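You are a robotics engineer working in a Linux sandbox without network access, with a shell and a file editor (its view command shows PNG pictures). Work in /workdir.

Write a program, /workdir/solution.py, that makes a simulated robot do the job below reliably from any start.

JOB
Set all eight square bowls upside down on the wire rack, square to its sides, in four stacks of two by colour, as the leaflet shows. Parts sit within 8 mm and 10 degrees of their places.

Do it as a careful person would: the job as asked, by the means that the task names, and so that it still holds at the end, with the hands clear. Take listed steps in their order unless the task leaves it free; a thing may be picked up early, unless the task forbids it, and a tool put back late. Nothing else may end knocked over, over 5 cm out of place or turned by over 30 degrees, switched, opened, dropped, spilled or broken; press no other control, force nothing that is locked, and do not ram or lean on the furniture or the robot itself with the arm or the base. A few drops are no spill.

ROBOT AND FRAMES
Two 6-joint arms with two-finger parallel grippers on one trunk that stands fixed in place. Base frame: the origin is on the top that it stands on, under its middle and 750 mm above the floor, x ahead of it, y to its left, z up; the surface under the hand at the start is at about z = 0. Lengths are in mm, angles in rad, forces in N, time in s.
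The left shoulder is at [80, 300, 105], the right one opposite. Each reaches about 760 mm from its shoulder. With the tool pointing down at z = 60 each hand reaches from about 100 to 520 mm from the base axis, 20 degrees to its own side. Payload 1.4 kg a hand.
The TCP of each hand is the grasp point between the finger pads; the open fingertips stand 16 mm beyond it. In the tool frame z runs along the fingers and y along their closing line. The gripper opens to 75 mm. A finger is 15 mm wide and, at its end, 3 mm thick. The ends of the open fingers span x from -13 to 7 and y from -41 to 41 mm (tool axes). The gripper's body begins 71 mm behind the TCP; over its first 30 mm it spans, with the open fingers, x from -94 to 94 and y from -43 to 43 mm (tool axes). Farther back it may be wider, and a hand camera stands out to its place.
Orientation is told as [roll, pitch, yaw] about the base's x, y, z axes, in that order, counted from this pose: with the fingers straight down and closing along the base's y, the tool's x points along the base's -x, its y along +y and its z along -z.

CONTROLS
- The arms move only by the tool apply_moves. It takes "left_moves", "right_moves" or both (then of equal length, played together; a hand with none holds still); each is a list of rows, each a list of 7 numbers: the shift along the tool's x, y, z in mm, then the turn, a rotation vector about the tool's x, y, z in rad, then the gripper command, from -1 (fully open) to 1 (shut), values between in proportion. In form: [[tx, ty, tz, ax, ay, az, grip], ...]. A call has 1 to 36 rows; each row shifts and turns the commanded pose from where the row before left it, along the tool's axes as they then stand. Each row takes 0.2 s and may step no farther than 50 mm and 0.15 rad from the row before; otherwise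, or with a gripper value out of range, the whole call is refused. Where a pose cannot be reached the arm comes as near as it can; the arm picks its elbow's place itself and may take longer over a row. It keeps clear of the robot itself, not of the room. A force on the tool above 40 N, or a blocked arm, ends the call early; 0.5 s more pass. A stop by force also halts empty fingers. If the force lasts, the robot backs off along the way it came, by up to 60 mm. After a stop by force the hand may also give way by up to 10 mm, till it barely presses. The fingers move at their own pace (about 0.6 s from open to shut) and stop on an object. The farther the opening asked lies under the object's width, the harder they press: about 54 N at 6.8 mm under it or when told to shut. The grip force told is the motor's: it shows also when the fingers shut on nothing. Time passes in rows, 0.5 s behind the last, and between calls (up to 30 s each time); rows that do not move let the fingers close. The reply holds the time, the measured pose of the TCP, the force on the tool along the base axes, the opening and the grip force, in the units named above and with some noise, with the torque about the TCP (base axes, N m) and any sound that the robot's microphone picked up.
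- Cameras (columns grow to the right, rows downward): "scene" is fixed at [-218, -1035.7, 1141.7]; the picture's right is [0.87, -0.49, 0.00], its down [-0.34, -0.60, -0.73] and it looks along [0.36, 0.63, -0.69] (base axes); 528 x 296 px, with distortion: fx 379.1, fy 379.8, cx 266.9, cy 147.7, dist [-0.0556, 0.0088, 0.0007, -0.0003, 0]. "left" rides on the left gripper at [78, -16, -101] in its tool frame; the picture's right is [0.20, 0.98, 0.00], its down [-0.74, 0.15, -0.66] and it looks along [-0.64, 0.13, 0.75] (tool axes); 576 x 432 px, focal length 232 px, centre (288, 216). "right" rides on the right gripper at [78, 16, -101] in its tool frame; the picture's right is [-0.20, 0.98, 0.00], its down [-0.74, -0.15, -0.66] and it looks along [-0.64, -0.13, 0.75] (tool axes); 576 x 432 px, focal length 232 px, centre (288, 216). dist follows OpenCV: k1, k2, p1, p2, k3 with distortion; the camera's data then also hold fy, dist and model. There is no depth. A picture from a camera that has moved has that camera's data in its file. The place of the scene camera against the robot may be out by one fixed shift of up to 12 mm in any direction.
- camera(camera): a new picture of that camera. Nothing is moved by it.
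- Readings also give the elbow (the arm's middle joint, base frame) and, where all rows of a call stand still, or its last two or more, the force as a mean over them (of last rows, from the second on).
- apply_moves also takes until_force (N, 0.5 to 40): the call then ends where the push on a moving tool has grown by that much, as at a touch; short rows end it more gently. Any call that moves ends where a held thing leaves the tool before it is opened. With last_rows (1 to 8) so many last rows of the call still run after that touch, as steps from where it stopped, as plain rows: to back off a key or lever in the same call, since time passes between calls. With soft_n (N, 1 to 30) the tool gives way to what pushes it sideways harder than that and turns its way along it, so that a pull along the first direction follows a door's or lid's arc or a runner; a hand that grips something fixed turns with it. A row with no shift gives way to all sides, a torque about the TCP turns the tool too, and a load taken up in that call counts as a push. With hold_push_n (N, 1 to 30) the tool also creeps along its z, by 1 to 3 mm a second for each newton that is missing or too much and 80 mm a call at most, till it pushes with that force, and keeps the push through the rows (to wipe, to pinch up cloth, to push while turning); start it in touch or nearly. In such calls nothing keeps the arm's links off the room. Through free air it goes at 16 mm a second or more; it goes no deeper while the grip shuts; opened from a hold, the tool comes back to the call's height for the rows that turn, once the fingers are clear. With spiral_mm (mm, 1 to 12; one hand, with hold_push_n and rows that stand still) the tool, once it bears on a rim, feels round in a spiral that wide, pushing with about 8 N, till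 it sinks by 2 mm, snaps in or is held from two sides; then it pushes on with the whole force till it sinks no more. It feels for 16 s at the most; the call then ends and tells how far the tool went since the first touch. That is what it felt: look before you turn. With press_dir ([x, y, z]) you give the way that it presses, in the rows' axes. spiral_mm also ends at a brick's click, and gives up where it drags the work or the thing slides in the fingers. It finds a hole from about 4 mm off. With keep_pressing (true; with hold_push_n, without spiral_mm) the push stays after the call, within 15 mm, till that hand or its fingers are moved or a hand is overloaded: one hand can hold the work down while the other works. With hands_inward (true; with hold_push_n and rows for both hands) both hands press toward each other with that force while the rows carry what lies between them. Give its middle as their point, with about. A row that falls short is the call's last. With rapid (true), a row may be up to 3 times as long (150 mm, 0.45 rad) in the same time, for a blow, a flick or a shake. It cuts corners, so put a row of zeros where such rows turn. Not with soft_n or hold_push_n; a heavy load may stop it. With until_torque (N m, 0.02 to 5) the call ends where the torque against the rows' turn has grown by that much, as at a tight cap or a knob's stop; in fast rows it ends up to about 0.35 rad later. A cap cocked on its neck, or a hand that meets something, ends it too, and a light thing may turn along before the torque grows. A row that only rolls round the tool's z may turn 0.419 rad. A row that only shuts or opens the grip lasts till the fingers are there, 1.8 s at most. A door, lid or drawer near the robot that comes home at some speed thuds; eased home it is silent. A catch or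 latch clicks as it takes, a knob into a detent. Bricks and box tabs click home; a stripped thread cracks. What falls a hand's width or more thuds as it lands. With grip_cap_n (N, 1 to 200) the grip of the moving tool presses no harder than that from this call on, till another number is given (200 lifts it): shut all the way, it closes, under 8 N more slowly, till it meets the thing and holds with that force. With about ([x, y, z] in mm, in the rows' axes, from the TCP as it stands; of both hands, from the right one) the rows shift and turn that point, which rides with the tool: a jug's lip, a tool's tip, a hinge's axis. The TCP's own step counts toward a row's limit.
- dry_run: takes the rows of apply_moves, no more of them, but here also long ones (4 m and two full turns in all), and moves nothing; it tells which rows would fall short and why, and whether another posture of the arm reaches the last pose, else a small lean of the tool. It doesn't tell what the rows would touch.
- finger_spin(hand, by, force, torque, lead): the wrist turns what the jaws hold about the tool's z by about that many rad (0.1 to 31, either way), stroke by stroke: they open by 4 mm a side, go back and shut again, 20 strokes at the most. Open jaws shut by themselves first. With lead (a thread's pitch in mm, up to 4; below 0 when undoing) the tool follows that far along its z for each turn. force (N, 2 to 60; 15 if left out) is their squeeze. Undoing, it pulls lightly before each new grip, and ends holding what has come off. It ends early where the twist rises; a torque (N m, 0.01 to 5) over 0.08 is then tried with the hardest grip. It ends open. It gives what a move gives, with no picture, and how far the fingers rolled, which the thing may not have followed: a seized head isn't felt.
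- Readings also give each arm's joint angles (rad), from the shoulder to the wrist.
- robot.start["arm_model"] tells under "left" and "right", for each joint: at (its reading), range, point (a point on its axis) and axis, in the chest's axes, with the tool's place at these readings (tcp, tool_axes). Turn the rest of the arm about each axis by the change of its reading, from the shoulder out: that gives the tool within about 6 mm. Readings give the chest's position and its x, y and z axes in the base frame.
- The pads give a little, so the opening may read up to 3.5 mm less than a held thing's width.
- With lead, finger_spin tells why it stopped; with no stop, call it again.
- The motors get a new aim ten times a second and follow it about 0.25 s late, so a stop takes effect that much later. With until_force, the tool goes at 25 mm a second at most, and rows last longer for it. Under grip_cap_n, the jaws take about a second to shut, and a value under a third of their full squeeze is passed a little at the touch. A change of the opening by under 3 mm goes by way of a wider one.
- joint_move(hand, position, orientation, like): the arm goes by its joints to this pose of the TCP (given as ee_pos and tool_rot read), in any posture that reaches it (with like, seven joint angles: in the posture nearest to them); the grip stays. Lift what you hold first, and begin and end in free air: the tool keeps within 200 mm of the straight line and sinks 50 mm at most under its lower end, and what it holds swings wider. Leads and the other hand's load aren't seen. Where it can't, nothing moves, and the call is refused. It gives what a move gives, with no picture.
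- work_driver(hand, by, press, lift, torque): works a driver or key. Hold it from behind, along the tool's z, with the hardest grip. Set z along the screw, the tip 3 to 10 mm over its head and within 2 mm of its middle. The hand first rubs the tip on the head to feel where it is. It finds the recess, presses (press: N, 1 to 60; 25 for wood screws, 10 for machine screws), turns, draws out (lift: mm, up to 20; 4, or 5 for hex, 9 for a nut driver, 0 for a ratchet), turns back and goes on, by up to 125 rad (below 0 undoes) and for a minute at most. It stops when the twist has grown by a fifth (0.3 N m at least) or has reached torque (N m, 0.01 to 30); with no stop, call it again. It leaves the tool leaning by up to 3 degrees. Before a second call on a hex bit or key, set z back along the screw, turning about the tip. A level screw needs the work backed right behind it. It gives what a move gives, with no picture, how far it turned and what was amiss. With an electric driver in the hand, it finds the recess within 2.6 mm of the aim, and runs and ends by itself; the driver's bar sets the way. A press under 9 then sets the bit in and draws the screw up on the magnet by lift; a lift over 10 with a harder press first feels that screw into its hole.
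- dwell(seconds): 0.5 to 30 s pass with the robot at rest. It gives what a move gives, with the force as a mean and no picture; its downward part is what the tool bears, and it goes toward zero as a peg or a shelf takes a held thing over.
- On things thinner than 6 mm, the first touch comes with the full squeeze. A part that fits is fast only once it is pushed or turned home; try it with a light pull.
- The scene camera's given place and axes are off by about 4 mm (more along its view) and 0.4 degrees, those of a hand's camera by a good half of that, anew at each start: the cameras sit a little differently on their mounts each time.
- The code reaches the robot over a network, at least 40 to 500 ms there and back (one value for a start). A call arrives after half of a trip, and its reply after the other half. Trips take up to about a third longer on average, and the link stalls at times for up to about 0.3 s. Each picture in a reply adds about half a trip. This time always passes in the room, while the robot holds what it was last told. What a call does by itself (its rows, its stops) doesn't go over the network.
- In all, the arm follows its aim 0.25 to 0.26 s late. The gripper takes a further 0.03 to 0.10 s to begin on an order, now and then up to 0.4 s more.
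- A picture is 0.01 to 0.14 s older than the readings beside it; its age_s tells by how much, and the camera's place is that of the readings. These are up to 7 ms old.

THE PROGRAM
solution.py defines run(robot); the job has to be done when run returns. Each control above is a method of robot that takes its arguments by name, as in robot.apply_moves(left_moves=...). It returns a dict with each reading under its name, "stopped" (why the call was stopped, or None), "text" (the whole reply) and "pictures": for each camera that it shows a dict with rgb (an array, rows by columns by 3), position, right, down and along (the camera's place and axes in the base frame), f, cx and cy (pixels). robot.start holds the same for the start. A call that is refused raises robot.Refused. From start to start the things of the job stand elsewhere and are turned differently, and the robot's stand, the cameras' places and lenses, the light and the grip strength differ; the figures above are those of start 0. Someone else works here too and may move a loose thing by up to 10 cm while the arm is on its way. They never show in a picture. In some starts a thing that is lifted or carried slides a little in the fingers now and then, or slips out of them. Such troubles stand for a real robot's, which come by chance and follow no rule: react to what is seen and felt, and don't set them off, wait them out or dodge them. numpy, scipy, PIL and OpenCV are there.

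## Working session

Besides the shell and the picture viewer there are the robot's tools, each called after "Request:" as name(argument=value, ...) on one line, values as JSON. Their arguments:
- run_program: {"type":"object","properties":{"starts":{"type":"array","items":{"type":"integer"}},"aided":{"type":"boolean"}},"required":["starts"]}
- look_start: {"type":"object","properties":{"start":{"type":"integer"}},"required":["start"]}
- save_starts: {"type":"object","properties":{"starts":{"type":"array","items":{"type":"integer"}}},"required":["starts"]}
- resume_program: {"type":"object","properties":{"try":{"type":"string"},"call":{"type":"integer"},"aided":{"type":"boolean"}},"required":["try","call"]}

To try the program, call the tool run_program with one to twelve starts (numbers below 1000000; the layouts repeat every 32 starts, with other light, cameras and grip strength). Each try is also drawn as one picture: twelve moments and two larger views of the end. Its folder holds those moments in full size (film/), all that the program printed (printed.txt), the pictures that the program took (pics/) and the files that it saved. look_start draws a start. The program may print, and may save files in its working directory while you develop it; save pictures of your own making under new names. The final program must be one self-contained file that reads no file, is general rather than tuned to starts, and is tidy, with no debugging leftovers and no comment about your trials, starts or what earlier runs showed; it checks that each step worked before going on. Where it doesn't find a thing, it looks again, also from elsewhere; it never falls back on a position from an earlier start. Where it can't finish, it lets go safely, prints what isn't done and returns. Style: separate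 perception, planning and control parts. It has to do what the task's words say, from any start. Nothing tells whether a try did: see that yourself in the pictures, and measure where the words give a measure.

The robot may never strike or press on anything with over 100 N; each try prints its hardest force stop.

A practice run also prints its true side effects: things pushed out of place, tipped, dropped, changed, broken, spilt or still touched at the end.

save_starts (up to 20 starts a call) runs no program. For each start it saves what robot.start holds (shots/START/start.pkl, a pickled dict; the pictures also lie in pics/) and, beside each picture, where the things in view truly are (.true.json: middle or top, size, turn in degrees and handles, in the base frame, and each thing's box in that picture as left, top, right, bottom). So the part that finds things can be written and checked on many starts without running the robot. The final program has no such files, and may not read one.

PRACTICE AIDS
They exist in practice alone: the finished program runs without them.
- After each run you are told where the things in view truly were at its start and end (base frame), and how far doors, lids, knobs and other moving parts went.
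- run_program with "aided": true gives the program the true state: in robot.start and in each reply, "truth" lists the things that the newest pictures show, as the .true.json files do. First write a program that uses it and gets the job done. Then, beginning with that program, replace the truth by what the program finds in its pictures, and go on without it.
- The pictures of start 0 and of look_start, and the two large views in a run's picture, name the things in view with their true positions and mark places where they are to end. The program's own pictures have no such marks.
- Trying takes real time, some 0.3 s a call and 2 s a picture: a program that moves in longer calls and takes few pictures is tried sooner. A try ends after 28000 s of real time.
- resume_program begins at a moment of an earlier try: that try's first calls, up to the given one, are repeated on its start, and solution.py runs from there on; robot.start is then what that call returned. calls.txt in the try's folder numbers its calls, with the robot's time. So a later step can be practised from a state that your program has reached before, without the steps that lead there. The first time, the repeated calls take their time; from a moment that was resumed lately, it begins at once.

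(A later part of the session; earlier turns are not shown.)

```bash
cd /workdir; cat src/e2_plans.py src/g1_arm.py
```

```text
FAR, NEAR = 70.0, 25.0
TIPS = (0.0, 0.12, 0.24, 0.36)


class Grasp:
    """A tool's pose in a bowl's frame, the way back from there, and how far the tool tips on that way."""

    def __init__(self, by_base, tool, back, tip=0.0, flaw=0.0):
        self.by_base, self.tool, self.back, self.tip = by_base, tool, np.asarray(back, float), tip
        self.flaw = flaw + 0.5 * tip
        self.opening, self.closing = (WIDE_OPEN, 63.0) if by_base else (36.0, 0.0)
        self.held = self.at(2.5 if by_base else 0.0)

    def at(self, gap):
        gap = np.asarray(gap, float)
        return frame(pos=gap[..., None] * self.back) @ self.tool @ turn(y=-self.tip * np.maximum(gap, 0) / FAR)

    @property
    def way(self):
        return self.at([0, NEAR, (NEAR + FAR) / 2, FAR])

    def holds(self, width):
        return 69 < width < 74.6 if self.by_base else 1.2 < width < 9


def wall_grasps():
    """Pinches of a wall just under the rim, with the fingers along its slope."""
    grasps = []
    for quarter, side, slant in itertools.product(QUARTERS, (0, np.pi), (0.1, -0.25, -0.6)):
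        wall = quarter @ shift(0, 44.5, 18) @ turn(x=-0.3)
        tool = wall @ frame(TOOL_DOWN) @ turn(z=side) @ turn(y=slant)
        grasps.append(Grasp(False, tool, wall[:3, 2], flaw=0.04 * side + 0.15 * (slant > 0)))
    return grasps


def base_grasps(slant=0.7, depth=15.5):
    """Grips across the base, with the tips as far up the wall as the open fingers go. The slant gives the reach."""
    tool = shift(z=depth - BOWL_HEIGHT / 2) @ turn(y=-slant) @ shift(-4, 0, -15)
    return [Grasp(True, quarter @ tool, (0, 0, -1), tip) for quarter in QUARTERS for tip in TIPS]


WALL_GRASPS, BASE_GRASPS = wall_grasps(), base_grasps()


class Planner:
    """Chooses what to do next, and the poses to do it in."""

    def __init__(self, world):
        self.world = world
        self.random = np.random.default_rng(0)

    def placer(self, bowl):
        """The arm that reaches this bowl's stack."""
        return self.world.limbs["left" if STACKS[bowl.colour][1] > 0 else "right"]

    def place(self, colour, layer):
        return self.world.rack @ resting(*STACKS[colour], DECK + layer * NESTING, 0.0, False)

    def misfit(self, bowl, layer):
        """How far a bowl is off its place in that layer; up to 1 is well within what the job allows."""
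        place = self.place(bowl.colour, layer)
        step = step_between(place, alike(bowl.pose, place))
        return max(np.linalg.norm(step[:3]) / 5.5, abs(step[2]) / (NESTING / 2), np.linalg.norm(step[3:]) / 0.12)

    def stack(self, colour):
        """The bowls that sit in their places in one stack, from the bottom up."""
        bowls = sorted((b for b in self.world.bowls if b.colour == colour and self.world.on_rack(b)),
                       key=lambda b: b.pose[2, 3])
        stack = []
        for bowl in bowls:
            bowl.placed = self.misfit(bowl, len(stack)) < (1.3 if bowl.placed else 1.0)
            if bowl.placed:
                stack.append(bowl)
        return stack

    def undone(self):
        return [(colour, layer) for colour, layer in ORDER if len(self.stack(colour)) <= layer]

    def due(self):
        """The colour of the leaflet's next step for which there is a bowl."""
        counts = {colour: sum(b.colour == colour for b in self.world.bowls) for colour in STACKS}
        return next((colour for colour, layer in self.undone() if counts[colour] > layer), None)

    def astray(self):
        """The bowls that lie on the rack out of place, the highest first."""
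        bowls = [b for b in self.world.bowls if self.world.on_rack(b) and b not in self.stack(b.colour)]
        return sorted(bowls, key=lambda b: -b.pose[2, 3])

    def seat(self, bowl):
        """Where a held bowl is to come to rest: on the lower one of its stack, or just clear of its neighbours."""
        stack = self.stack(bowl.colour)
        if stack:
            return shift(z=NESTING) @ stack[-1].levelled(DECK)
        x, y = STACKS[bowl.colour]
        return self.world.rack @ resting(1.035 * x, y, DECK, 0.0, False)

    def route(self, limb, goal):
        """Postures that take an arm and its load to a goal, above all that lies on the table."""
        bowl = self.world.held_by(limb)
        space = Space(self.world, limb, hand_load(limb, limb.width, bowl and bowl.local), floor=BOWL_HEIGHT + 5)
        for _ in range(3):
            path, lack = space.route(limb.joints, goal, self.random)
            if lack < 18:
                return path
        raise NoWay(f"the {limb.name} arm has no free way")

    def gap_to_other(self, limb, joints, others):
        """For postures of an arm, their distance from the other arm in any of its postures."""
        other = self.world.other(limb)
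        middles, radii = limb.model.balls(joints, hand_load(limb, WIDE_OPEN))
        busy, sizes = other.model.balls(np.atleast_2d(others), hand_load(other, WIDE_OPEN))
        return (ball_distance(middles, busy.reshape(-1, 3), np.tile(sizes, len(busy))) - radii).min(axis=-1)

    def rest(self, limb, clear_of):
        """A folded posture, swung aside as far as the other arm's postures call for."""
        rests = RESTS[limb.name]
        return rests[np.argmax(np.minimum(self.gap_to_other(limb, rests, clear_of), 70))]

    def viewpoint(self, limb, target, distance, slope, unlike=(), clear_of=None):
        """A posture in which the camera sees a target from about so far and so steeply, unlike those given."""
        count, random = 5000, self.random
        far = distance * random.uniform(0.85, 1.25, count)
        steep = np.clip(slope + random.uniform(-0.3, 0.3, count), 0, np.pi / 2)
        sights = shift(*target) @ turn(z=random.uniform(-np.pi, np.pi, count)) @ turn(y=np.pi / 2 + steep) \
            @ turn(z=random.uniform(-np.pi, np.pi, count)) @ shift(z=-far)
        joints = limb.model.joints(sights @ turn(x=-0.42) @ inverse(limb.mount))
        keep = limb.model.slack(joints) > 0.12
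        joints, sights, far, steep = joints[keep], sights[keep], far[keep], steep[keep]
        space = Space(self.world, limb, hand_load(limb, WIDE_OPEN), floor=BOWL_HEIGHT + 5)
        room = space.room(joints)
        if clear_of is not None:
            room = np.minimum(room, self.gap_to_other(limb, joints, clear_of) - 70)
        rays = target + np.linspace(0.25, 0.9, 6)[:, None] * (sights[:, None, :3, 3] - target)
        blocked = np.maximum(25 - space.distance(rays).min(axis=-1), 0)
        cost = 3 * np.abs(far / distance - 1) + 3 * np.abs(steep - slope) + 0.03 * blocked \
            + 0.25 * np.abs(joints - limb.joints).max(axis=-1) + 0.05 * np.maximum(45 - room, 0) + 99 * (room < 25)
        if len(unlike):
            cost -= 1.5 * np.minimum(np.linalg.norm(joints[:, None] - np.array(unlike), axis=-1).min(axis=-1), 1.5)
        if not len(cost) or cost.min() > 50:
            raise NoWay(f"the {limb.name} hand finds no place to look from")
        return joints[cost.argmin()]

    def rack_viewpoint(self, limb, unlike=(), clear_of=None):
        return self.viewpoint(limb, carry(self.world.rack_guess, (0, 0, DECK)), 320, 0.87, unlike, clear_of)

    def spots_to_search(self, points):
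        """Spots all over the table and the rack, those near the points first."""
        spots = np.vstack([lattice(np.arange(130, 620, 120), np.arange(-600, 601, 120), [BOWL_HEIGHT / 2]),
                           carry(self.world.rack, lattice((-50, 50), (-90, 90), [DECK + BOWL_HEIGHT / 2]))])
        return spots[np.argsort(np.linalg.norm(spots[:, None] - np.array(points), axis=-1).min(axis=1))]

    def nested(self, pose):
        """The bowls that one at this pose lies in or on so closely that fingers fit round both."""
        return [bowl for bowl in self.world.bowls if apart(bowl.pose, pose)[0] < 2.5 * NESTING]

    def grasp_merits(self, limb, bowl, poses, ignoring=()):
        """The grasps that suit a bowl lying at these poses, and their merits for each pose."""
        grasps = WALL_GRASPS if poses[0, 2, 2] > 0 else BASE_GRASPS
        space = Space(self.world, limb, hand_load(limb, grasps[0].opening), [bowl, *self.nested(poses[0]), *ignoring])
        merits = space.ease(poses[:, None, None] @ np.array([grasp.way for grasp in grasps]))
        return grasps, merits - np.array([grasp.flaw for grasp in grasps])

    def picks(self, bowl):
        """The merits of the arms and grasps that could take up a bowl."""
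        placer = self.placer(bowl)
        best = self.world.other(placer) if bowl.mouth_up else placer
        options = {}
        for limb in self.world.limbs.values():
            grasps, merits = self.grasp_merits(limb, bowl, bowl.pose[None], [self.world.other(limb)])
            for grasp, merit in zip(grasps, merits[0]):
                if merit > -1:
                    glare = max((bowl.pose @ grasp.tool @ limb.mount)[0, 2], 0)
                    options[limb, grasp] = merit + 0.6 * (limb is best) - 0.1 * glare - 0.4 * bowl.tried.count(grasp)
        return options

    def pick(self, bowl):
        options = self.picks(bowl)
        return max(options, key=options.get)

    def next_bowl(self):
        """The bowl to take up: one that is astray on the rack, else one that is due, else one in the way of those."""
        world = self.world
        free = [bowl for bowl in world.bowls if not any(world.covers(upper, bowl) for upper in world.bowls)]
        wanted = self.astray() or [b for b in world.bowls if b.colour == self.due() and not world.on_rack(b)]
        merits = {bowl: max(self.picks(bowl).values(), default=-9) for bowl in wanted if bowl in free}
        if max(merits.values(), default=-9) > -9:
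            return max(merits, key=merits.get)
        for bowl in sorted(free, key=lambda b: apart(b.pose, wanted[0].pose)[0]):
            if apart(bowl.pose, wanted[0].pose)[0] < 180 and self.picks(bowl):
                return bowl
        raise Setback(f"neither hand can take the {wanted[0].colour} bowl")

    def can_grip(self, limb, bowl, grasp):
        space = Space(self.world, limb, hand_load(limb, grasp.opening), [bowl])
        return space.ease((bowl.pose @ grasp.way)[None], 0.0)[0] > -1

    def crowding(self, pose, bowl):
        """Whether another bowl lies too near a pose on the table."""
        return any(apart(other.pose, pose)[0] < 112 for other in self.world.bowls if other is not bowl)

    def ways_down(self, limb, bowl, poses):
        """The ways in which a held bowl could be set down, and their merits for each of these poses."""
        back = (0, 0, np.sign(poses[0, 2, 2]))
        ways = [Grasp(bowl.grasp.by_base, inverse(bowl.local), back, tip) for tip in TIPS]
        ignoring = [self.world.other(limb), *self.nested(poses[0])]
        space = Space(self.world, limb, hand_load(limb, bowl.grasp.opening), ignoring)
        merits = space.ease(poses[:, None, None] @ np.array([way.way for way in ways]), 0.0)
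        return ways, merits - np.array([way.flaw for way in ways])

    def way_to_seat(self, limb, bowl):
        """The seat, turned as suits the hand, and the way down to it; None if it cannot be reached so."""
        seats = self.seat(bowl) @ QUARTERS
        ways, merits = self.ways_down(limb, bowl, seats)
        seat, way = np.unravel_index(merits.argmax(), merits.shape)
        return (seats[seat], ways[way]) if merits.max() > -1 else None

    def spot(self, limb, bowl):
        """A free pose on the table, and the way down to it, from where the arm that needs the bowl can take it."""
        placer, mouth_up = self.placer(bowl), not bowl.grasp.by_base
        taker = self.world.other(placer) if mouth_up else placer
        x, y, yaw = self.random.uniform((90, -520, -np.pi), (560, 520, np.pi), (6000, 3)).T
        space = Space(self.world, limb, None, [self.world.other(limb)])
        free = np.minimum(space.distance(np.c_[x, y, 0 * x + 30]), np.hypot(x - limb.model.base[0], y - limb.model.base[1]) - 70)
        poses = resting(x, y, 0.0, yaw, mouth_up)[free > 72]
        free = free[free > 72]
        ways, merits = self.ways_down(limb, bowl, poses)
        first = np.minimum(merits.max(axis=1), 0.8) + np.minimum(free, 110) / 80 \
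            - np.linalg.norm(poses[:, :3, 3] - taker.model.base, axis=1) / 1500
        chosen = np.argsort(-first)[:120]
        second = self.grasp_merits(taker, bowl, poses[chosen], [self.world.other(taker)])[1].max(axis=1)
        best = chosen[np.argmax(first[chosen] + 1.5 * second)]
        if merits[best].max() < -1:
            raise Setback(f"there is no spot to set the {bowl.colour} bowl down")
        return poses[best], ways[merits[best].argmax()]

    def hand_over(self, giver, bowl):
        """A pose in the air for a pinched bowl and the other hand's grasp on it; None if there is none."""
        taker, random = self.world.other(giver), self.random
        leaving = Grasp(False, inverse(bowl.local), bowl.grasp.back).at([0, FAR * 0.7])
        grasps = [grasp for grasp in BASE_GRASPS if not grasp.tip]
        coming = np.array([grasp.at([0, FAR]) for grasp in grasps])
        giving = Space(self.world, giver, hand_load(giver, 20, bowl.local), [taker], BOWL_HEIGHT)
        taking = Space(self.world, taker, hand_load(taker, WIDE_OPEN), [giver, bowl], BOWL_HEIGHT)

        def merits(poses, quarters):
            tools = poses[:, None] @ leaving, poses[:, None] @ coming[quarters]
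            joints = giver.model.joints(tools[0]), taker.model.joints(tools[1])
            slack = np.minimum(giver.model.slack(joints[0]), taker.model.slack(joints[1])).min(axis=-1)
            merit, ok = np.full(len(poses), -9.0), np.flatnonzero(slack > 0.08)[:1500]
            room = np.minimum(giving.room(joints[0][ok]), taking.room(joints[1][ok])).min(axis=-1)
            middles, radii = taker.model.balls(joints[1][ok, 0], taking.on_hand)
            between = (ball_distance(middles, *giver.model.balls(joints[0][ok, 0], hand_load(giver, 20))) - radii).min(-1)
            sight = (tools[1][ok, 1] @ taker.mount)[:, :3, 2]
            place = poses[ok, :3, 3]
            merit[ok] = np.minimum(slack[ok], 0.3) * 3 + np.minimum(room, 40) / 30 + np.minimum(between, 25) / 20 \
                - 0.4 * np.maximum(sight[:, 2], -0.5) - 0.2 * np.maximum(sight[:, 0], 0) - place[:, 2] / 300 \
                - np.maximum(place[:, 0] - self.world.rack[0, 3] + RACK_HALF[0] + 70, 0) / 100 \
                - 9 * ((room < 12) | (between < 4))
            return merit

        count = 60000
        poses = frame(Rotation.random(count, random).as_matrix(),
                      random.uniform((120, -150, 110), (320, 150, 360), (count, 3)))
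        quarters = random.integers(4, size=count)
        for width in (1.0, 0.6, 0.3, 0.0):
            merit = merits(poses, quarters)
            top = np.resize(np.argsort(-merit)[:15], 900)
            jitter = width * random.standard_normal((900, 6)) * [18, 18, 18, 0.14, 0.14, 0.14]
            jitter[:15] = 0
            poses, quarters = stepped(poses[top], jitter), quarters[top]
        return (poses[0], grasps[quarters[0]]) if merit.max() > -3 else None
# ----------------------------------------------------------------------------
# Control
# ----------------------------------------------------------------------------

class Arm:
    """Moves one arm. The command leads the joints by their play, so that they arrive in spite of friction."""

    PLAY = np.array([3, 4, 8, 7, 5, 4]) * 1e-3

    def __init__(self, robot, world, limb):
        self.robot, self.world, self.limb = robot, world, limb
        self.command = None
        self.opening = WIDE_OPEN

    def call(self, control, **arguments):
        try:
            reply = getattr(self.robot, control)(**arguments)
        except self.robot.Refused as refusal:
            self.command = None
            raise Setback(f"a move of the {self.limb.name} arm was refused: {refusal}") from None
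        for limb in self.world.limbs.values():
            limb.note(reply)
        if reply["stopped"] or "out of reach" in reply["text"]:
            self.command = None
            raise Setback(f"the {self.limb.name} arm stopped short: {reply['stopped'] or 'out of reach'}")

    def take_stock(self):
        """Rows count from the commanded pose. If that is not known, a move to where the hand is sets it."""
        if self.command is not None:
            return
        joints = self.limb.joints
        pose = self.limb.told.pose(joints)
        rot = pose[:3, :3] @ TOOL_DOWN
        yaw = np.arctan2(rot[1, 0], rot[0, 0])
        rest = turn(z=-yaw)[:3, :3] @ rot
        angles = [np.arctan2(-rest[1, 2], rest[1, 1]), np.arctan2(-rest[2, 0], rest[0, 0]), yaw]
        try:
            self.call("joint_move", hand=self.limb.name, position=pose[:3, 3].tolist(),
                      orientation=[float(angle) for angle in angles], like=self.limb.angles)
        except Setback as setback:
            print(setback)
        self.command = joints

    def play(self, commands, **options):
        """Commands postures one by one, each a row."""
        told = self.limb.told
        commands = np.clip(commands, told.low + 0.005, told.high - 0.005)
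        grip = 1 - 2 * self.opening / WIDE_OPEN
        for part in np.array_split(commands, (len(commands) + 35) // 36):
            poses = told.pose(np.vstack([self.command, part]))
            rows = [step.tolist() + [grip] for step in step_between(poses[:-1], poses[1:])]
            self.call("apply_moves", **{self.limb.name + "_moves": rows}, **options)
            self.command = part[-1]
            if np.abs(self.command - self.limb.joints).max() > 0.1:
                self.command = None
                raise Setback(f"the {self.limb.name} arm did not follow")

    def follow(self, path, pace=1.0):
        """Moves through postures, easing in and out."""
        self.take_stock()
        path = np.vstack([self.limb.joints, path])
        fine = np.vstack([np.linspace(a, b, 6, endpoint=False) for a, b in zip(path, path[1:])] + [path[-1]])
        poses = self.limb.told.pose(fine)
        distances, angles = apart(poses[:-1], poses[1:])
        marks = np.r_[0, np.cumsum(np.maximum(distances / 36, angles / 6.3) / pace + 1e-6)]
        middles = np.arange(int(marks[-1]) + 3) + 0.5
        progress = np.r_[0, np.cumsum(np.minimum(np.minimum(middles, middles[::-1]) / 2, 1))]
        postures = np.array([np.interp(progress * marks[-1] / progress[-1], marks, joint) for joint in fine.T]).T
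        commands, lead = [], self.command - self.limb.joints
        for posture, change in zip(postures[1:], np.diff(postures, axis=0)):
            lead = np.where(np.abs(change) > 0.0007, self.PLAY * np.sign(change), lead)
            commands.append(posture + lead)
        self.play(commands + commands[-1:])

    def glide(self, *goals):
        """Moves the tool slowly along straight lines."""
        shares = np.linspace(0, 1, 7)[1:, None]
        lines = [stepped(a, shares * step_between(a, b)) for a, b in zip((self.limb.tool, *goals), goals)]
        path = self.limb.model.joints(np.concatenate(lines))
        if np.isnan(path).any() or self.limb.model.slack(path[-1]) < -0.02:
            raise Setback(f"the {self.limb.name} arm cannot reach that far")
        self.follow(path, 0.35)

    def settle(self, goal, within):
        """Works the tool up to a pose near by."""
        aim = self.limb.model.joints(goal)
        for _ in range(4):
            distance, angle = apart(self.limb.tool, goal)
            if distance < within and angle < 0.6 * within:
                return
            error, lead = aim - self.limb.joints, self.command - self.limb.joints
            push = np.sign(error) * np.clip(lead * np.sign(error), self.PLAY, 4 * self.PLAY)
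            self.play([np.where(np.abs(error) > 0.001, aim + push, self.command)])

    def grip(self, opening, force=200):
        if opening != self.opening:
            self.take_stock()
            self.opening = opening
            self.play([self.command] * 2, grip_cap_n=force)
```

```bash
cd /workdir; cat src/g2_job.py; cat dev/drive.py dev/snap.sh dev/lib.py
```

```text
class Job:
    """Does the job step by step, each chosen from what is known of the world at that moment."""

    MOST_STEPS = 120

    def __init__(self, robot):
        self.robot = robot
        self.world = World(robot.start)
        self.planner = Planner(self.world)
        self.limbs = list(self.world.limbs.values())
        self.arms = {limb: Arm(robot, self.world, limb) for limb in self.limbs}
        self.ways_out = {}
        self.search_from = [limb.tool[:3, 3] for limb in self.limbs]
        self.inspected = False

    def travel(self, limb, joints):
        if np.abs(joints - limb.joints).max() > 0.03:
            self.arms[limb].follow(self.planner.route(limb, joints))

    def make_room(self, limb, tools=None):
        """Folds the other arm away, clear of these poses of the tool."""
        other = self.world.other(limb)
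        postures = limb.joints if tools is None else np.vstack([limb.joints, limb.model.joints(tools)])
        self.travel(other, self.planner.rest(other, postures))

    def view(self, limb):
        return self.world.view(limb, self.robot.camera(camera=limb.name)["pictures"][limb.name])

    def look(self, limb, bowl=None):
        """Takes a picture, and tells whether a bowl was found in it."""
        return bowl in self.world.sight_bowls(self.view(limb), limb, bowl)

    def watch(self, limb, again=False, unlike=(), clear_of=None):
        """Finds the rack and what is on it, from a good place or again from where the hand is."""
        unlike = list(unlike)
        for _ in range(4):
            if not again:
                self.travel(limb, self.planner.rack_viewpoint(limb, unlike, clear_of))
            view = self.view(limb)
            if self.world.sight_rack(view, limb) or self.world.sight_rack(view, limb, widely=True):
                self.world.sight_bowls(view, limb)
                return
            again = False
            unlike.append(limb.joints)
        raise Setback("the rack is not to be seen")

    def calibrate(self):
        """Lets each hand see the rack in several postures."""
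        for limb in self.limbs:
            self.arms[limb].follow(RESTS[limb.name][:1])
        for limb in self.limbs:
            postures = []
            self.make_room(limb)
            for _ in range(4):
                self.watch(limb, unlike=postures)
                postures.append(limb.joints)

    def inspect(self):
        """Looks at the rack with both hands."""
        for limb in self.limbs:
            self.watch(limb)
        self.inspected = True

    def search(self):
        """Looks the table over, from where the missing bowls are likeliest outward."""
        world, postures = self.world, []
        for _ in range(2):
            spots = self.planner.spots_to_search(self.search_from)
            while len(spots) and world.missing():
                limb = world.limbs["left" if spots[0, 1] > 0 else "right"]
                self.make_room(limb)
                try:
                    self.travel(limb, self.planner.viewpoint(limb, spots[0], 340, 1.05, postures))
                except NoWay:
                    spots = spots[1:]
                    continue
                postures.append(limb.joints)
                view = self.view(limb)
                if spots[0, 2] > DECK:
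                    world.sight_rack(view, limb)
                world.sight_bowls(view, limb)
                spots = spots[1:][~world.in_plain_sight(view, limb, spots[1:])]
        self.search_from = []

    def come_near(self, limb, pose, grasp):
        """Goes to where the last, straight stretch to a bowl's pose begins."""
        self.travel(limb, limb.model.joints(pose @ grasp.at(FAR)))
        self.ways_out[limb] = [pose @ grasp.at(NEAR), pose @ grasp.at(FAR)]

    def back_out(self, limb):
        way = self.ways_out.pop(limb)
        if apart(limb.tool, way[-1])[0] < apart(way[0], way[-1])[0]:
            way = way[1:]
        self.arms[limb].glide(*way)

    def grip(self, limb, bowl, grasp):
        """Brings the open fingers round a bowl, looking twice on the way, and closes them on it."""
        arm, pose = self.arms[limb], bowl.pose
        bowl.tried.append(grasp)
        arm.grip(grasp.opening)
        self.come_near(limb, pose, grasp)
        for gap, leeway in ((NEAR, 16), (0.0, 7)):
            if not self.look(limb, bowl):
                bowl.misses += 1
                if bowl.misses > 1 and bowl.holder is None and bowl in self.world.bowls:
                    self.world.forget(bowl)
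                raise Setback(f"the {bowl.colour} bowl is not seen where it was")
            planned, pose = pose, alike(bowl.pose, pose)
            if max(apart(pose, planned)) > leeway:
                raise Setback(f"the {bowl.colour} bowl lies elsewhere than planned")
            self.ways_out[limb][0] = pose @ grasp.at(NEAR)
            arm.glide(pose @ grasp.at(gap))
            if gap or not grasp.by_base:
                arm.settle(pose @ grasp.at(gap), 1.5)
        for deeper in (2.5, 5.0, None):
            arm.grip(grasp.closing)
            if grasp.holds(limb.width):
                bowl.local, bowl.holder, bowl.grasp = inverse(grasp.held), limb, grasp
                bowl.support, bowl.placed, bowl.tried, bowl.misses = None, False, [], 0
                return
            arm.grip(grasp.opening)
            if not (grasp.by_base and deeper):
                break
            arm.glide(pose @ grasp.at(-deeper))
        raise Setback(f"the fingers found no hold on the {bowl.colour} bowl")

    def check_hold(self, limb, bowl):
        """Feels and sees how a bowl sits in the fingers."""
        if not bowl.grasp.holds(limb.width):
            raise Setback(f"the {bowl.colour} bowl has slipped")
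        self.look(limb, bowl)

    def take(self, bowl):
        """Takes up a bowl that lies on the table or on the rack."""
        limb, grasp = self.planner.pick(bowl)
        self.make_room(limb, bowl.pose @ grasp.way)
        self.inspected = False
        self.grip(limb, bowl, grasp)
        self.back_out(limb)
        self.check_hold(limb, bowl)

    def hand_over(self, giver, bowl, pose, grasp):
        """Turns a pinched bowl's base to the other hand, which takes it."""
        taker, pinch = self.world.other(giver), bowl.grasp
        self.make_room(giver, pose @ inverse(bowl.local))
        self.travel(giver, giver.model.joints(pose @ inverse(bowl.local)))
        self.check_hold(giver, bowl)
        leaving = Grasp(False, inverse(bowl.local), pinch.back).at([NEAR, 0.7 * FAR])
        pose = bowl.pose
        if not self.planner.can_grip(taker, bowl, grasp):
            raise Setback(f"the {bowl.colour} bowl has slid in the fingers")
        self.grip(taker, bowl, grasp)
        del self.ways_out[taker]
        self.ways_out[giver] = list(pose @ leaving)
        self.arms[giver].grip(pinch.opening)
        self.back_out(giver)
        self.check_hold(taker, bowl)

    def let_go(self, limb, bowl, pose):
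        """Opens the fingers on a bowl that has come to that pose, and draws them back."""
        self.arms[limb].grip(bowl.grasp.opening)
        bowl.local, bowl.doubt, bowl.holder, bowl.sightings = pose, doubt(3, 4), None, 0
        self.back_out(limb)

    def set_down(self, limb, bowl):
        """Sets a held bowl on the table, for the hand that needs it."""
        pose, way = self.planner.spot(limb, bowl)
        self.make_room(limb, pose @ way.way)
        self.come_near(limb, pose, way)
        self.check_hold(limb, bowl)
        if self.planner.crowding(pose, bowl):
            raise Setback("something is in the way on the table")
        goal = pose @ Grasp(way.by_base, inverse(bowl.local), way.back).at(1.0)
        self.arms[limb].glide(self.ways_out[limb][0], goal)
        self.arms[limb].settle(goal, 2.0)
        self.let_go(limb, bowl, pose)
        bowl.support = 0.0
        self.look(limb, bowl)

    def stack(self, limb, bowl, seat, way):
        """Sets a bowl on its place on the rack while the other hand watches, then checks it from both sides."""
        watcher, arm = self.world.other(limb), self.arms[limb]
        hovering = limb.model.joints(seat @ way.at(FAR))
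        self.travel(watcher, self.planner.rack_viewpoint(watcher, clear_of=hovering))
        self.come_near(limb, seat, way)
        for gap, leeway in ((NEAR, 16), (2.0, 8)):
            self.watch(watcher, again=True, clear_of=hovering)
            self.check_hold(limb, bowl)
            if self.planner.astray() or self.planner.due() != bowl.colour:
                raise Setback("the bowls on the rack have moved")
            seat = alike(self.planner.seat(bowl), seat)
            before, way = self.ways_out[limb][0], Grasp(True, inverse(bowl.local), way.back, way.tip)
            if max(apart(before, seat @ way.at(NEAR))) > leeway:
                raise Setback(f"the {bowl.colour} bowl or the rack has shifted")
            self.ways_out[limb][0] = seat @ way.at(NEAR)
            arm.glide(seat @ way.at(gap))
            arm.settle(seat @ way.at(gap), 1.5 if gap == NEAR else 1.0)
        self.let_go(limb, bowl, seat)
        self.watch(watcher, again=True)
        self.watch(limb)
        self.inspected = True

    def pass_on(self, bowl):
        """Takes a held bowl one step nearer to its place."""
        limb, planner = bowl.holder, self.planner
        placing = limb is planner.placer(bowl)
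        if bowl.grasp.by_base and placing and planner.due() == bowl.colour and not planner.astray():
            plan = planner.way_to_seat(limb, bowl)
            if plan:
                return self.stack(limb, bowl, *plan)
        elif not bowl.grasp.by_base and not placing and len(bowl.tried) < 3:
            plan = planner.hand_over(limb, bowl)
            if plan:
                return self.hand_over(limb, bowl, *plan)
        return self.set_down(limb, bowl)

    def step(self):
        """Does what is next; tells whether there was anything."""
        held = [bowl for bowl in self.world.bowls if bowl.holder is not None]
        self.search_from += self.world.lost
        self.world.lost = []
        if held:
            self.pass_on(held[0])
        elif self.world.missing() and self.search_from:
            self.search()
        elif not self.inspected and (self.planner.astray() or not self.planner.due()):
            self.inspect()
        elif self.planner.astray() or self.planner.due():
            self.take(self.planner.next_bowl())
        else:
            return False
        return True

    def recover(self):
        """After a setback: notes what has dropped, and gets the hands out of tight places."""
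        self.inspected = False
        for limb in self.limbs:
            bowl, arm = self.world.held_by(limb), self.arms[limb]
            if bowl is not None and not bowl.grasp.holds(limb.width):
                print(f"the {bowl.colour} bowl has left the fingers")
                self.world.forget(bowl)
                bowl = None
            if bowl is None and arm.opening in (0.0, 63.0):
                arm.grip(WIDE_OPEN if arm.opening else 36.0)
            if limb in self.ways_out:
                self.back_out(limb)

    def attempt(self, action):
        """Does something and recovers if it fails; gives its result, or True after a setback."""
        try:
            return action()
        except Setback as setback:
            print(setback)
        for _ in range(3):
            try:
                self.recover()
                break
            except Setback as setback:
                print(setback)
        return True

    def finish(self):
        for bowl in self.world.bowls:
            if bowl.holder is not None:
                self.attempt(lambda: self.set_down(bowl.holder, bowl))
        for limb in self.limbs:
            self.attempt(lambda: self.make_room(limb))
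        undone = ORDER if self.world.rack is None else self.planner.undone()
        for colour, layer in undone:
            print(f"not done: the {('lower', 'upper')[layer]} {colour} bowl is not in its place")
        if not undone:
            print("all eight bowls are in their places")

    def run(self):
        for _ in range(3):
            if not self.attempt(self.calibrate):
                break
        for _ in range(self.MOST_STEPS):
            if self.world.rack is None or not self.attempt(self.step):
                break
        self.finish()


def run(robot):
    Job(robot).run()
from lib import *
import lib, traceback
class Logged:
    def __init__(s,robot):
        s._r=robot; s.start=robot.start; s.Refused=robot.Refused; s.n=0; s.clock=0; s.truth=robot.start.get('truth'); s.out=open('trace.txt','w',buffering=1); s.pic=None; s.last=robot.start
    def say(s,*a): s.out.write(f'{s.n:3d} {s.clock:6.1f} '+' '.join(map(str,a))+'\n')
    def __getattr__(s,name):
        f=getattr(s._r,name)
        def g(**k):
            s.n+=1; r=f(**k)
            if name=='camera': s.truth=r.get('truth'); s.pic=r['pictures'][k['camera']]; return r
            s.clock=r['clock']; s.last=r
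            odd=[l for l in r['text'].split('\n') if l.split(':')[0] not in ('clock','chest position','chest axes') and not l.startswith(('left_','right_')) and 'allow a turn' not in l and l.strip()]
            if r['stopped'] or odd: s.say('!!',name,r['stopped'],odd)
            return r
        return g
def rel_truth(R,W,b):
    if not R.truth or W.rack is None: return ''
    rk=[t for t in R.truth if 'rack' in t['name']]
    if rk: R.rack=shift(*rk[0]['centre'][:2])@turn(z=np.radians(rk[0]['yaw']+90))
    if not hasattr(R,'rack'): return ''
    p=(inverse(W.rack)@b.pose); ts=[t for t in R.truth if 'square' in t['name']]
    if not ts: return 'no truth'
    t=min(ts,key=lambda t:np.linalg.norm(carry(inverse(R.rack),t['centre'])-p[:3,3])); c=carry(inverse(R.rack),t['centre'])
    return f"est {p[:3,3].round(1)} tilt {np.degrees(np.arccos(np.clip(p[2,2],-1,1))):.0f} err {(p[:3,3]-c).round(1)} ttilt {t['tilt']}"
def drive(robot,stop_after=None,main=None):
    R=Logged(robot); J=Job(R); W=J.world; os.makedirs('views',exist_ok=True)
    lib.print=lambda *a: (R.say('PRINT',*a),print(R.n,*a))
    def name(x): return getattr(x,'name',None) or getattr(x,'colour','')
    def wrap(o,n,before=None,after=None):
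        f=getattr(o,n)
        def g(*a,**k):
            if before: before(*a)
            r=f(*a,**k)
            if after: after(r,*a)
            return r
        setattr(o,n,g)
    count=[0]
    for n in ('take','hand_over','set_down','stack','search','inspect','recover'):
        wrap(J,n,lambda *a,n=n: R.say('==',n,*map(name,a)))
    def snap(v,limb):
        W2=copy.copy(W); W2.__dict__={k:x for k,x in W.__dict__.items() if not callable(x)}
        pickle.dump((W2,limb.name,R.pic,R.truth),open(f'views/{R.n:03d}.pkl','wb'))
    wrap(J,'view',after=snap)
    def racked(ok,v,limb,*a): 
        R.say('  rack',limb.name,ok,f'{W.last_fit.matched:.3f} seen {W.last_fit.seen:.2f}',deg(step_between(v.p0,v.pose)),W.calibration.state[36:].round(2)) if hasattr(W,'last_fit') else 0
    wrap(W,'sight_rack',lambda v,*a: setattr(v,'p0',v.pose),racked)
    def tracked(r,v,limb,b):
        if r is not None or hasattr(b,'last_fit'):
            f=getattr(b,'last_fit',None)
            R.say('  trk',limb.name,b.colour,r,f'm {f.matched:.2f} s {f.seen:.2f}' if f else '',rel_truth(R,W,b),('inhand',deg(step_between(b.grasp.held,inverse(b.local))).tolist(),'w',b.holder.width) if b.holder else b.support)
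    wrap(W,'track',lambda v,l,b: b.__dict__.pop('last_fit',0),tracked)
    wrap(W,'discover',after=lambda b,v,limb,c: b and R.say('  new',limb.name,c,f'm {b.last_fit.matched:.2f} s {b.last_fit.seen:.2f}',rel_truth(R,W,b)))
    for limb,arm in J.arms.items():
        wrap(arm,'grip',after=lambda r,o,F=0,limb=limb: R.say('  grip',limb.name,o,limb.width,R.last[limb.name+'_grasp_force'],R.last[limb.name+'_contact_force']))
        wrap(arm,'settle',lambda g,w,limb=limb: setattr(R,'s0',(R.n,np.round(apart(limb.tool,g),1))),lambda r,g,w,limb=limb: R.say('  settle',limb.name,R.n-R.s0[0],R.s0[1],np.round(apart(limb.tool,g),1)))
    if stop_after: J.MOST_STEPS=stop_after
    try: main(J,R) if main else J.run()
    except Exception: R.say(traceback.format_exc()); print(traceback.format_exc()[-600:])
    R.say('cal',np.degrees(W.calibration.state[:6]).round(1),W.calibration.state[6:9].round(1),np.degrees(W.calibration.state[18:24]).round(1),W.calibration.state[24:27].round(1))
# usage: sh dev/snap.sh [steps]  -> dev solution.py running a snapshot of src with logging
d=/workdir/snap/$(date +%H%M%S); mkdir -p $d; cp /workdir/src/*.py $d/
cat > /workdir/solution.py <<X
import sys, os; sys.path.insert(0,'/workdir/dev'); os.environ['SRC']='$d'
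from drive import drive
def run(robot): drive(robot,${1:-60})
X
import glob, pickle, json, sys, time, os
for _f in sorted(glob.glob(os.environ.get('SRC','/workdir/src')+'/*.py')):
    exec(compile(open(_f).read(), _f, 'exec'), globals())
np.set_printoptions(precision=3, suppress=True, linewidth=170)
def shot(i): return pickle.load(open(f'/workdir/shots/{i}/start.pkl','rb'))
def truth(i): return json.load(open(f'/workdir/shots/{i}/pics/000_scene.true.json'))['things']
def deg(v): return np.round(np.asarray(v)*[1,1,1,57.3,57.3,57.3],1)
def grid(ims,cols,out='/tmp/a.png'):
    ims=list(ims)
    while len(ims)%cols: ims.append(np.zeros_like(ims[0]))
    cv2.imwrite(out,np.vstack([np.hstack(ims[i:i+cols]) for i in range(0,len(ims),cols)]))
def overlay(view,world,sc=1.0,mask=False,flip=True):
    im=cv2.resize((255*(view.rgb[...,::-1].clip(0,255)/255)**.8).astype('u1'),None,fx=sc,fy=sc,interpolation=cv2.INTER_CUBIC)
    def dot(q,c):
        if abs(q).max()<2000: cv2.circle(im,tuple(np.round((q+.5)*sc-.5).astype(int)),1 if sc>2 else 0,c,-1)
    if mask:
        m=cv2.resize(view.hidden,None,fx=sc,fy=sc,interpolation=cv2.INTER_NEAREST); im[(m>0)&(cv2.erode(m,np.ones((3,3)))==0)]=(255,255,0)
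    if world.rack is not None:
        X=inverse(view.pose)@world.rack
        for a,c,r in rack_lines(inverse(X)[:3,3]):
            p=carry(X,np.linspace(a,c,30)); p=p[p[:,2]>20]
            for q in view.project(p): dot(q,(0,0,255) if r==0 else (0,255,255))
    for b in world.bowls:
        X=inverse(view.pose)@b.pose
        if X[2,3]>55:
            for q in bowl_outline(view,X,80)[1]: dot(q,(255,0,255))
    return im[::-1,::-1].copy() if flip else im
```

```bash
cd /workdir; ls runs runs/016_start2 | head -70; cat dev/exp_hold.py; cat dev/holds.py | head -30
```

```text
runs:
003_start8
004_start0
005_start0
006_start0
007_start0
008_start0
009_start0
010_start0
011_start0
012_start0
013_start0
014_start0
014_start1
015_start0
016_start1
016_start2
016_start3
017_start4
017_start5
017_start6
017_start7
017_start8
017_start9
018_start1
018_start3
018_start6
018_start8
019_start0
019_start1
019_start3
019_start4
019_start5
019_start9

runs/016_start2:
calls.txt
film
film.png
pics
printed.txt
solution.py
trace.txt
views
from drive import *
def main(J,R):
    W,P=J.world,J.planner
    base=int(os.getcwd().split('start')[-1]) in (0,4,5,9)
    J.calibrate()
    for _ in range(8):
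        held=[b for b in W.bowls if b.holder and b.grasp.by_base==base]
        if held: break
        J.attempt(J.step)
    b=held[0]; limb=b.holder; arm=J.arms[limb]; out=open('hold.txt','w',buffering=1)
    if base: seat,way=P.way_to_seat(limb,b); q1=limb.model.joints(seat@way.at(FAR))
    else: q1=limb.model.joints(P.hand_over(limb,b)[0]@inverse(b.local))
    J.travel(W.other(limb),RESTS[W.other(limb).name][1]); path=P.route(limb,q1)
    def phase(name,n,pace):
        out.write(f"\n{name} f{R.last[limb.name+'_grasp_force']:.0f} {limb.width}:")
        for k in range(n):
            arm.follow(path if k%2==0 else path[::-1],pace); out.write(f' {limb.width}')
            if not base and k%2: J.look(limb,b); out.write(f" {deg(step_between(b.grasp.held,inverse(b.local)))}\n")
        J.look(limb,b); out.write(f" t{R.clock} f{R.last[limb.name+'_grasp_force']:.0f} {deg(step_between(b.grasp.held,inverse(b.local)))}")
    try:
        phase('base' if base else 'pinch',16,1.)
        if not base:
            arm.play([arm.command]*3,grip_cap_n=8); phase('weak',8,1.)
    except Setback as e: out.write(f' {e}')
import sys,re,glob
for run in sys.argv[1:]:
  for d in sorted(glob.glob(f'/workdir/runs/{run}*')):
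    print(d[-10:]); cur={}; 
    for l in open(d+'/trace.txt'):
        w=l.split()
        if len(w)<4 or not w[0].isdigit(): continue
        n,t=int(w[0]),float(w[1])
        if w[2]=='grip':
            h,o,wd=w[3],float(w[4]),float(w[5])
            if o in (0.,63.) or 55<o<74 or o<5: cur[h]=[t,f"{n} {h[0]} {'P' if o<10 else 'B'} w{wd} f{float(w[6]):.0f}:"]
            elif h in cur: print(' ',cur.pop(h)[1],'| open')
        if w[2]=='trk' and 'inhand' in l and w[3] in cur:
            v=eval(l[l.index("('inhand'"):])
            if (v[3]>10)==('B' in cur[w[3]][1]): cur[w[3]][1]+=f" +{t-cur[w[3]][0]:.0f}s w{v[3]} ({v[1][0]:.0f},{v[1][2]:.0f},{v[1][4]:.0f}°)"
        if 'left the tool' in l and w[2]=='!!':
            h='left' if '(left' in l else 'right'
            if h in cur: c=cur.pop(h); print(' ',c[1],f'| DROP +{t-c[0]:.0f}s','thud' in l)
```

```bash
cd /workdir/dev; cat > /tmp/m.py <<'X'
import sys; sys.path.insert(0,'/workdir/dev')
from lib import *
from scipy.interpolate import PchipInterpolator as P
h,a,n=BOWL_PROFILE.T; A=P(h,a); N=P(h,n)
def Y(x,h): 
    return (np.maximum(A(h)**N(h)-abs(x)**N(h),1e-9))**(1/N(h))
def ang(x,h):
    gx=(Y(x+.3,h)-Y(x-.3,h))/.6; gh=(Y(x,h+.3)-Y(x,h-.3))/.6
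    return np.degrees(np.arctan(np.hypot(gx,gh))),gx,gh
hs=np.arange(3,42,.05)
for x in range(0,36,3):
    y=Y(x,hs); h0=np.interp(37.9,y,hs)
    print(x,f'h0 {h0:.1f}',' '.join(f'{ang(x,h0-d)[0]:.1f}' for d in range(0,11)),'|',np.round(ang(x,h0)[1:],2))
X
python /tmp/m.py
```

```text
0 h0 12.5 29.8 32.1 34.2 36.0 37.7 40.5 44.4 49.1 54.0 61.2 64.5 | [0.   0.57]
3 h0 12.5 29.8 32.1 34.2 36.0 37.7 40.5 44.4 49.0 54.0 61.1 64.6 | [-0.    0.57]
6 h0 12.5 29.7 32.0 34.1 35.9 37.6 40.4 44.3 48.9 53.9 60.7 65.0 | [-0.01  0.57]
9 h0 12.6 29.2 31.6 33.7 35.6 37.3 39.9 43.8 48.4 53.4 59.3 66.1 | [-0.03  0.56]
12 h0 12.8 28.4 30.8 33.0 35.0 36.7 39.0 42.7 47.3 52.3 57.3 67.4 | [-0.06  0.54]
15 h0 13.3 27.1 29.6 31.9 34.0 35.8 37.5 40.7 45.1 50.2 55.3 64.4 | [-0.11  0.5 ]
18 h0 14.2 25.6 27.6 30.1 32.4 34.4 36.2 37.9 41.4 46.2 51.6 56.8 | [-0.17  0.45]
21 h0 15.8 24.7 25.6 27.3 29.5 31.9 34.1 36.1 37.7 40.0 44.2 49.7 | [-0.27  0.37]
24 h0 18.5 28.5 28.1 27.6 27.8 28.8 30.6 32.9 35.2 37.3 39.3 40.9 | [-0.39  0.38]
27 h0 22.1 31.5 32.0 32.6 33.2 33.8 33.1 32.8 33.2 34.4 36.4 38.8 | [-0.5   0.35]
30 h0 27.1 35.5 35.9 36.4 36.9 37.5 38.1 38.7 39.4 40.2 40.9 40.5 | [-0.63  0.33]
33 h0 33.7 39.1 39.7 40.3 40.8 41.4 42.0 42.7 43.3 43.9 44.5 45.2 | [-0.76  0.28]
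```

```bash
cd /workdir
cat dev/see.py dev/data.py | head -60; cat dev/mock.py
```

```text
from lib import *
import lib
def load(run,n):
    d=glob.glob(f'/workdir/runs/{run}*/views/{n:03d}.pkl')[0]
    W,h,pic,tr=pickle.load(open(d,'rb')); l=W.limbs[h]; v=W.view(l,pic); return W,l,v,tr
def crop(v,X,im,sc,size=130):
    c=v.project(X[:3,3]); c=(c+.5)*sc
    return cv2.getRectSubPix(im,(int(2*size*sc),int(1.6*size*sc)),tuple(map(float,c)))[::-1,::-1].copy()
"""cache of logged views: camera pose (rack-fitted where the run did), world snapshot, true bowls in the world's frame"""
from see import *
import re
def cache(run):
    d=glob.glob(f'/workdir/runs/{run}*')[0]; f=d+'/cache.pkl'
    if os.path.exists(f): return pickle.load(open(f,'rb'))
    racked={int(l.split()[0]) for l in open(d+'/trace.txt') if re.search(r' rack \w+ True',l)}
    out=[]; rk=None
    for p in sorted(glob.glob(d+'/views/*.pkl')):
        n=int(os.path.basename(p)[:-4]); W,l,v,tr=load(os.path.basename(d),n)
        if n in racked: W.sight_rack(v,l) or W.sight_rack(v,l,True)
        for t in tr or []:
            if 'rack' in t['name']: rk=shift(*t['centre'][:2])@turn(z=np.radians(t['yaw']+90))
        if W.rack is None or rk is None: continue
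        G=W.rack@inverse(rk); tb=[]
        for t in tr:
            if 'square' in t['name']:
                tb.append((G@shift(*t['centre'])@turn(z=np.radians(t['yaw']))@(UPSIDE_DOWN if t['tilt']>90 else np.eye(4)),t['tilt'],t))
        out.append(dict(run=os.path.basename(d),n=n,W=W,hand=l.name,pose=v.pose,on_rack=v.on_rack,true=tb))
    pickle.dump(out,open(f,'wb')); return out
def view_of(e):
    pic=pickle.load(open(f"/workdir/runs/{e['run']}/views/{e['n']:03d}.pkl",'rb'))[2]; l=e['W'].limbs[e['hand']]
    v=View(pic,l.white); v.pose=e['pose']; v.on_rack=e['on_rack']
    if v.on_rack: v.doubt=World.CAMERA
    return v,l
def colour_at(v,X):
    return max(COLOURS,key=lambda c:bowl_share(v,X,c))
"""crude offline robot for logic tests"""
from lib import *
RGB={'pink':(215,125,125),'yellow':(215,170,50),'green':(95,190,40),'blue':(70,135,190)}
class Mock:
    class Refused(Exception): pass
    def __init__(s,i,seed=0,trouble=0.0):
        s.rng=np.random.default_rng(seed+i); st=shot(i); s.trouble=trouble
        s.told={h:Kinematics(st,h) for h in HANDS}
        s.true={h:s.told[h].corrected(Calibration.ARM*s.rng.standard_normal(18)*np.r_[.3,.3,.3,1,1,1,[.6]*12]) for h in HANDS}
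        s.q={h:Limb(st,h).joints for h in HANDS}; s.cmd=dict(s.q); s.w={h:75. for h in HANDS}; s.g={h:75. for h in HANDS}
        s.mount={h:Limb(st,h).told_mount for h in HANDS}
        t=truth(i); cols=['yellow']*2+['pink']*2+['green']*2+['blue']*2
        s.rack=shift(*[x for x in t if 'rack' in x['name']][0]['centre'][:2])
        s.bowls=[dict(c=c,pose=resting(*x['centre'][:2],0,np.radians(x['yaw']),True),by={}) for c,x in zip(cols,[x for x in t if 'square' in x['name']])]
        s.time=0; s.calls=0; s.pics=0; s.least=99; s.events=[]
        s.start=dict(st); s.start.update(s.reply()); s.start['pictures']={h:s.picture(h) for h in HANDS}
    def tool(s,h): return s.true[h].pose(s.q[h])
    def reply(s,stopped=None):
        r=dict(stopped=stopped,text="",clock=s.time,left_grasp_force=0,right_grasp_force=0,left_contact_force=[0,0,0],right_contact_force=[0,0,0])
        for h in HANDS:
            p=s.told[h].pose(s.q[h]); r[h+'_ee_pos']=p[:3,3]; r[h+'_tool_rot']=Rotation.from_matrix(p[:3,:3]@TOOL_DOWN).as_euler('xyz'); r[h+'_grip_width']=s.w[h]; r[h+'_joint angles']=[0]*7
        return r
    def picture(s,h):
        eye=inverse(s.tool(h)@s.mount[h]); items=[]; K=2
        def px(p): return np.round(((p[:,:2]/p[:,2:]*232+[288,216])*K-.5).clip(-9000,9000)*8).astype(np.int32)
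        def body(p,c):
            p=carry(eye,p); d=np.linalg.norm(p.mean(0)); p=p[p[:,2]>10]
            if len(p)>2: items.append((d,cv2.convexHull(px(p)),c))
        for b in s.bowls: body(carry(b['pose'],BOWL_SHAPE),RGB[b['c']])
        for bar in RACK_BARS:
            ax=np.argmax(bar[1]-bar[0]); m=np.linspace(bar[0,ax],bar[1,ax],6)
            for a,b in zip(m,m[1:]):
                c=bar.copy(); c[:,ax]=a,b; body(carry(s.rack,lattice(*c.T)),(120,120,120))
        for a,b in RACK_WIRES:
            m=np.linspace(a,b,4)
            for u,v in zip(m,m[1:]):
                n=len(items); body(carry(s.rack,np.vstack([u+lattice(*[(-1,1)]*3),v+lattice(*[(-1,1)]*3)])),(130,130,130))
                if len(items)>n: items[-1]=(items[-1][0]+70,)+items[-1][1:]
        for g in HANDS:
            for p in hand_bodies(s.w[g]): body(carry(s.tool(g),p),(30,30,30))
        im=np.full((432*K,576*K,3),190,np.uint8)
        for d,hull,c in sorted(items,key=lambda x:-x[0]): cv2.fillConvexPoly(im,hull,c,shift=3)
        im=cv2.resize(im,(576,432),interpolation=cv2.INTER_AREA); P=s.told[h].pose(s.q[h])@s.mount[h]
        return dict(rgb=im,f=232.,cx=288.,cy=216.,position=P[:3,3],right=P[:3,0],down=P[:3,1],along=P[:3,2])
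    def camera(s,camera): s.pics+=1; return dict(pictures={camera:s.picture(camera)})
    def joint_move(s,hand,position,orientation,like):
        s.calls+=1; s.time+=.8; s.cmd[hand]=s.told[hand].joints(frame(Rotation.from_euler('xyz',orientation).as_matrix()@TOOL_DOWN,position)); return s.reply()
    def fall(s,b,scatter=0):
        p=b['pose']; up=p[2,2]>0; xy=p[:2,3]+scatter*s.rng.standard_normal(2); e=p[:2,np.argmin(abs(p[2,:2]))]; yaw=np.arctan2(e[1],e[0])
        if scatter>10: up=s.rng.random()<.5
        for _ in range(200):
            loc=carry(inverse(s.rack),[*xy,0])[:2]; sup=DECK if (abs(loc)<RACK_HALF-[0,20]).all() and p[2,3]>DECK else 0.
            near=[o for o in s.bowls if o is not b and abs(o['pose'][2,3]-22-sup)<15 and np.abs(carry(inverse(o['pose']),[*xy,0])[:2]).max()<92]
            if near and np.linalg.norm(near[0]['pose'][:2,3]-xy)<12 and (near[0]['pose'][2,2]>0)==up: b['pose']=shift(z=9)@near[0]['pose']; return
            if not near and (sup or (abs(loc)>RACK_HALF+50).any() or not scatter): break
            if not scatter: s.events.append('set on other'); break
            xy=xy+8*s.rng.standard_normal(2)
        if not scatter and abs(p[2,3]-22-sup)>6: s.events.append(f'release height {p[2,3]-22-sup:.1f}')
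        b['pose']=resting(*xy,sup,yaw,up)
    def apply_moves(s,grip_cap_n=None,**k):
        (name,rows),=k.items(); h=name[:-6]; s.calls+=1; s.time+=.5; assert 1<=len(rows)<=36
        for row in rows:
            row=np.array(row); s.time+=.2
            if not (np.linalg.norm(row[:3])<=50 and np.linalg.norm(row[3:6])<=.15): raise s.Refused(f'row {row}')
            c=s.told[h].joints(stepped(s.told[h].pose(s.cmd[h]),row[:6]))
            if s.told[h].slack(c)<-.001: s.events.append('out of reach'); return s.reply('out of reach')
            s.cmd[h]=c; play=np.array([4,5,11,10,8,5])*1e-3; before=s.tool(h); s.q[h]=np.clip(s.q[h],c-play,c+play); T=s.tool(h)
            g=37.5*(1-row[6]); held=[b for b in s.bowls if h in b['by']]
            for b in held:
                b['pose']=T@b['by'][h]
                if s.rng.random()<s.trouble*apart(before,T)[0]/3000 and len(b['by'])==1:
                    if s.rng.random()<.5:
                        b['by'][h]=turn(y=s.rng.normal(0,.1))@shift(s.rng.normal(0,2),0,0)@b['by'][h]; s.events.append('slide')
                    else:
                        b['by']={}; s.fall(b,5 if T[2,3]<100 or s.rng.random()<.4 else 40); s.w[h]=g; s.events.append('drop'); return s.reply('the held thing left')
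            if g>s.g[h]+1:
                s.w[h]=g
                for b in held:
                    del b['by'][h]
                    if not b['by']: s.fall(b)
            elif g<s.g[h]-1:
                s.w[h]=g
                for b in s.bowls:
                    L=inverse(b['pose'])@T; tip=carry(L,[4,0,15])
                    if g<10 and 38<np.abs(L[:2,3]).max()<51 and 8<L[2,3]<28: b['by'][h]=inverse(L); s.w[h]=3.6
                    if 55<g<70 and np.hypot(*tip[:2])<9 and -11<tip[2]<0:
                        b['by'][h]=inverse(shift(0,0,-9-tip[2])@L); s.w[h]=72.5; s.events.append(('cup',tip.round(1))) if abs(tip[2]+6.5)>3.5 else 0
            s.g[h]=g
            m,r=s.true[h].balls(s.q[h],hand_balls(h,s.w[h])); o=OTHER[h]; m2,r2=s.true[o].balls(s.q[o],hand_balls(o,s.w[o]))
            gs=[rack_distance(m,s.rack)-r,ball_distance(m,m2,r2)-r,m[:,2]-r,*[bowl_distance(m[:21],b['pose'])-r[:21] for b in s.bowls if not b['by']]]
            gap=min(g.min() for g in gs)
            if gap<3 and os.environ.get('V'): k=int(np.argmin([g.min() for g in gs])); print(f'   {s.time:.0f} tight',h,round(gap,1),'thing',k,'ball',gs[k].argmin(),m[gs[k].argmin()].round(),s.q[h].round(2))
            for b in held:
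                if b['by'] and abs(b['pose'][2,2])<.95: gap=min(gap,rack_distance(carry(b['pose'],BOWL_SHAPE),s.rack).min())
            s.least=min(s.least,gap)
        return s.reply()
    def verdict(s):
        out=[]
        for c in STACKS:
            for k,b in enumerate(sorted([b for b in s.bowls if b['c']==c],key=lambda b:b['pose'][2,3])):
                P=s.rack@resting(*STACKS[c],DECK+9*k,0,False); out.append(apart(P,alike(b['pose'],P)))
        return np.array(out).max(0).round(1)
if __name__=='__main__':
    import lib; lib.EDGE_LOSS=-.25
    tr=float(os.environ.get('TR',0))
    for i in map(int,sys.argv[1:]):
        m=Mock(i,int(os.environ.get('SEED',0)),tr); t=time.time(); J=Job(m)
        if os.environ.get('V'):
            for n in ('take','hand_over','set_down','stack','search','inspect'):
                def wrap(f,n=n):
                    def g(*a): print(f'{m.time:.0f}',n,[getattr(x,'name',None) or getattr(x,'colour','') for x in a]); return f(*a)
                    return g
                setattr(J,n,wrap(getattr(J,n)))
            def rec(f=J.recover):
                W=J.world
                for b in W.bowls:
                    if W.on_rack(b) and not b.placed: print('    astray',b.colour,(inverse(W.rack)@b.pose)[:3,3].round(1),b.pose[2,2].round(3))
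                f()
            J.recover=rec
        J.run(); print('==',i,m.verdict(),f'robot {m.time:.0f}s calls {m.calls} pics {m.pics} cpu {time.time()-t:.0f} least {m.least:.1f}',m.events,flush=True)
```

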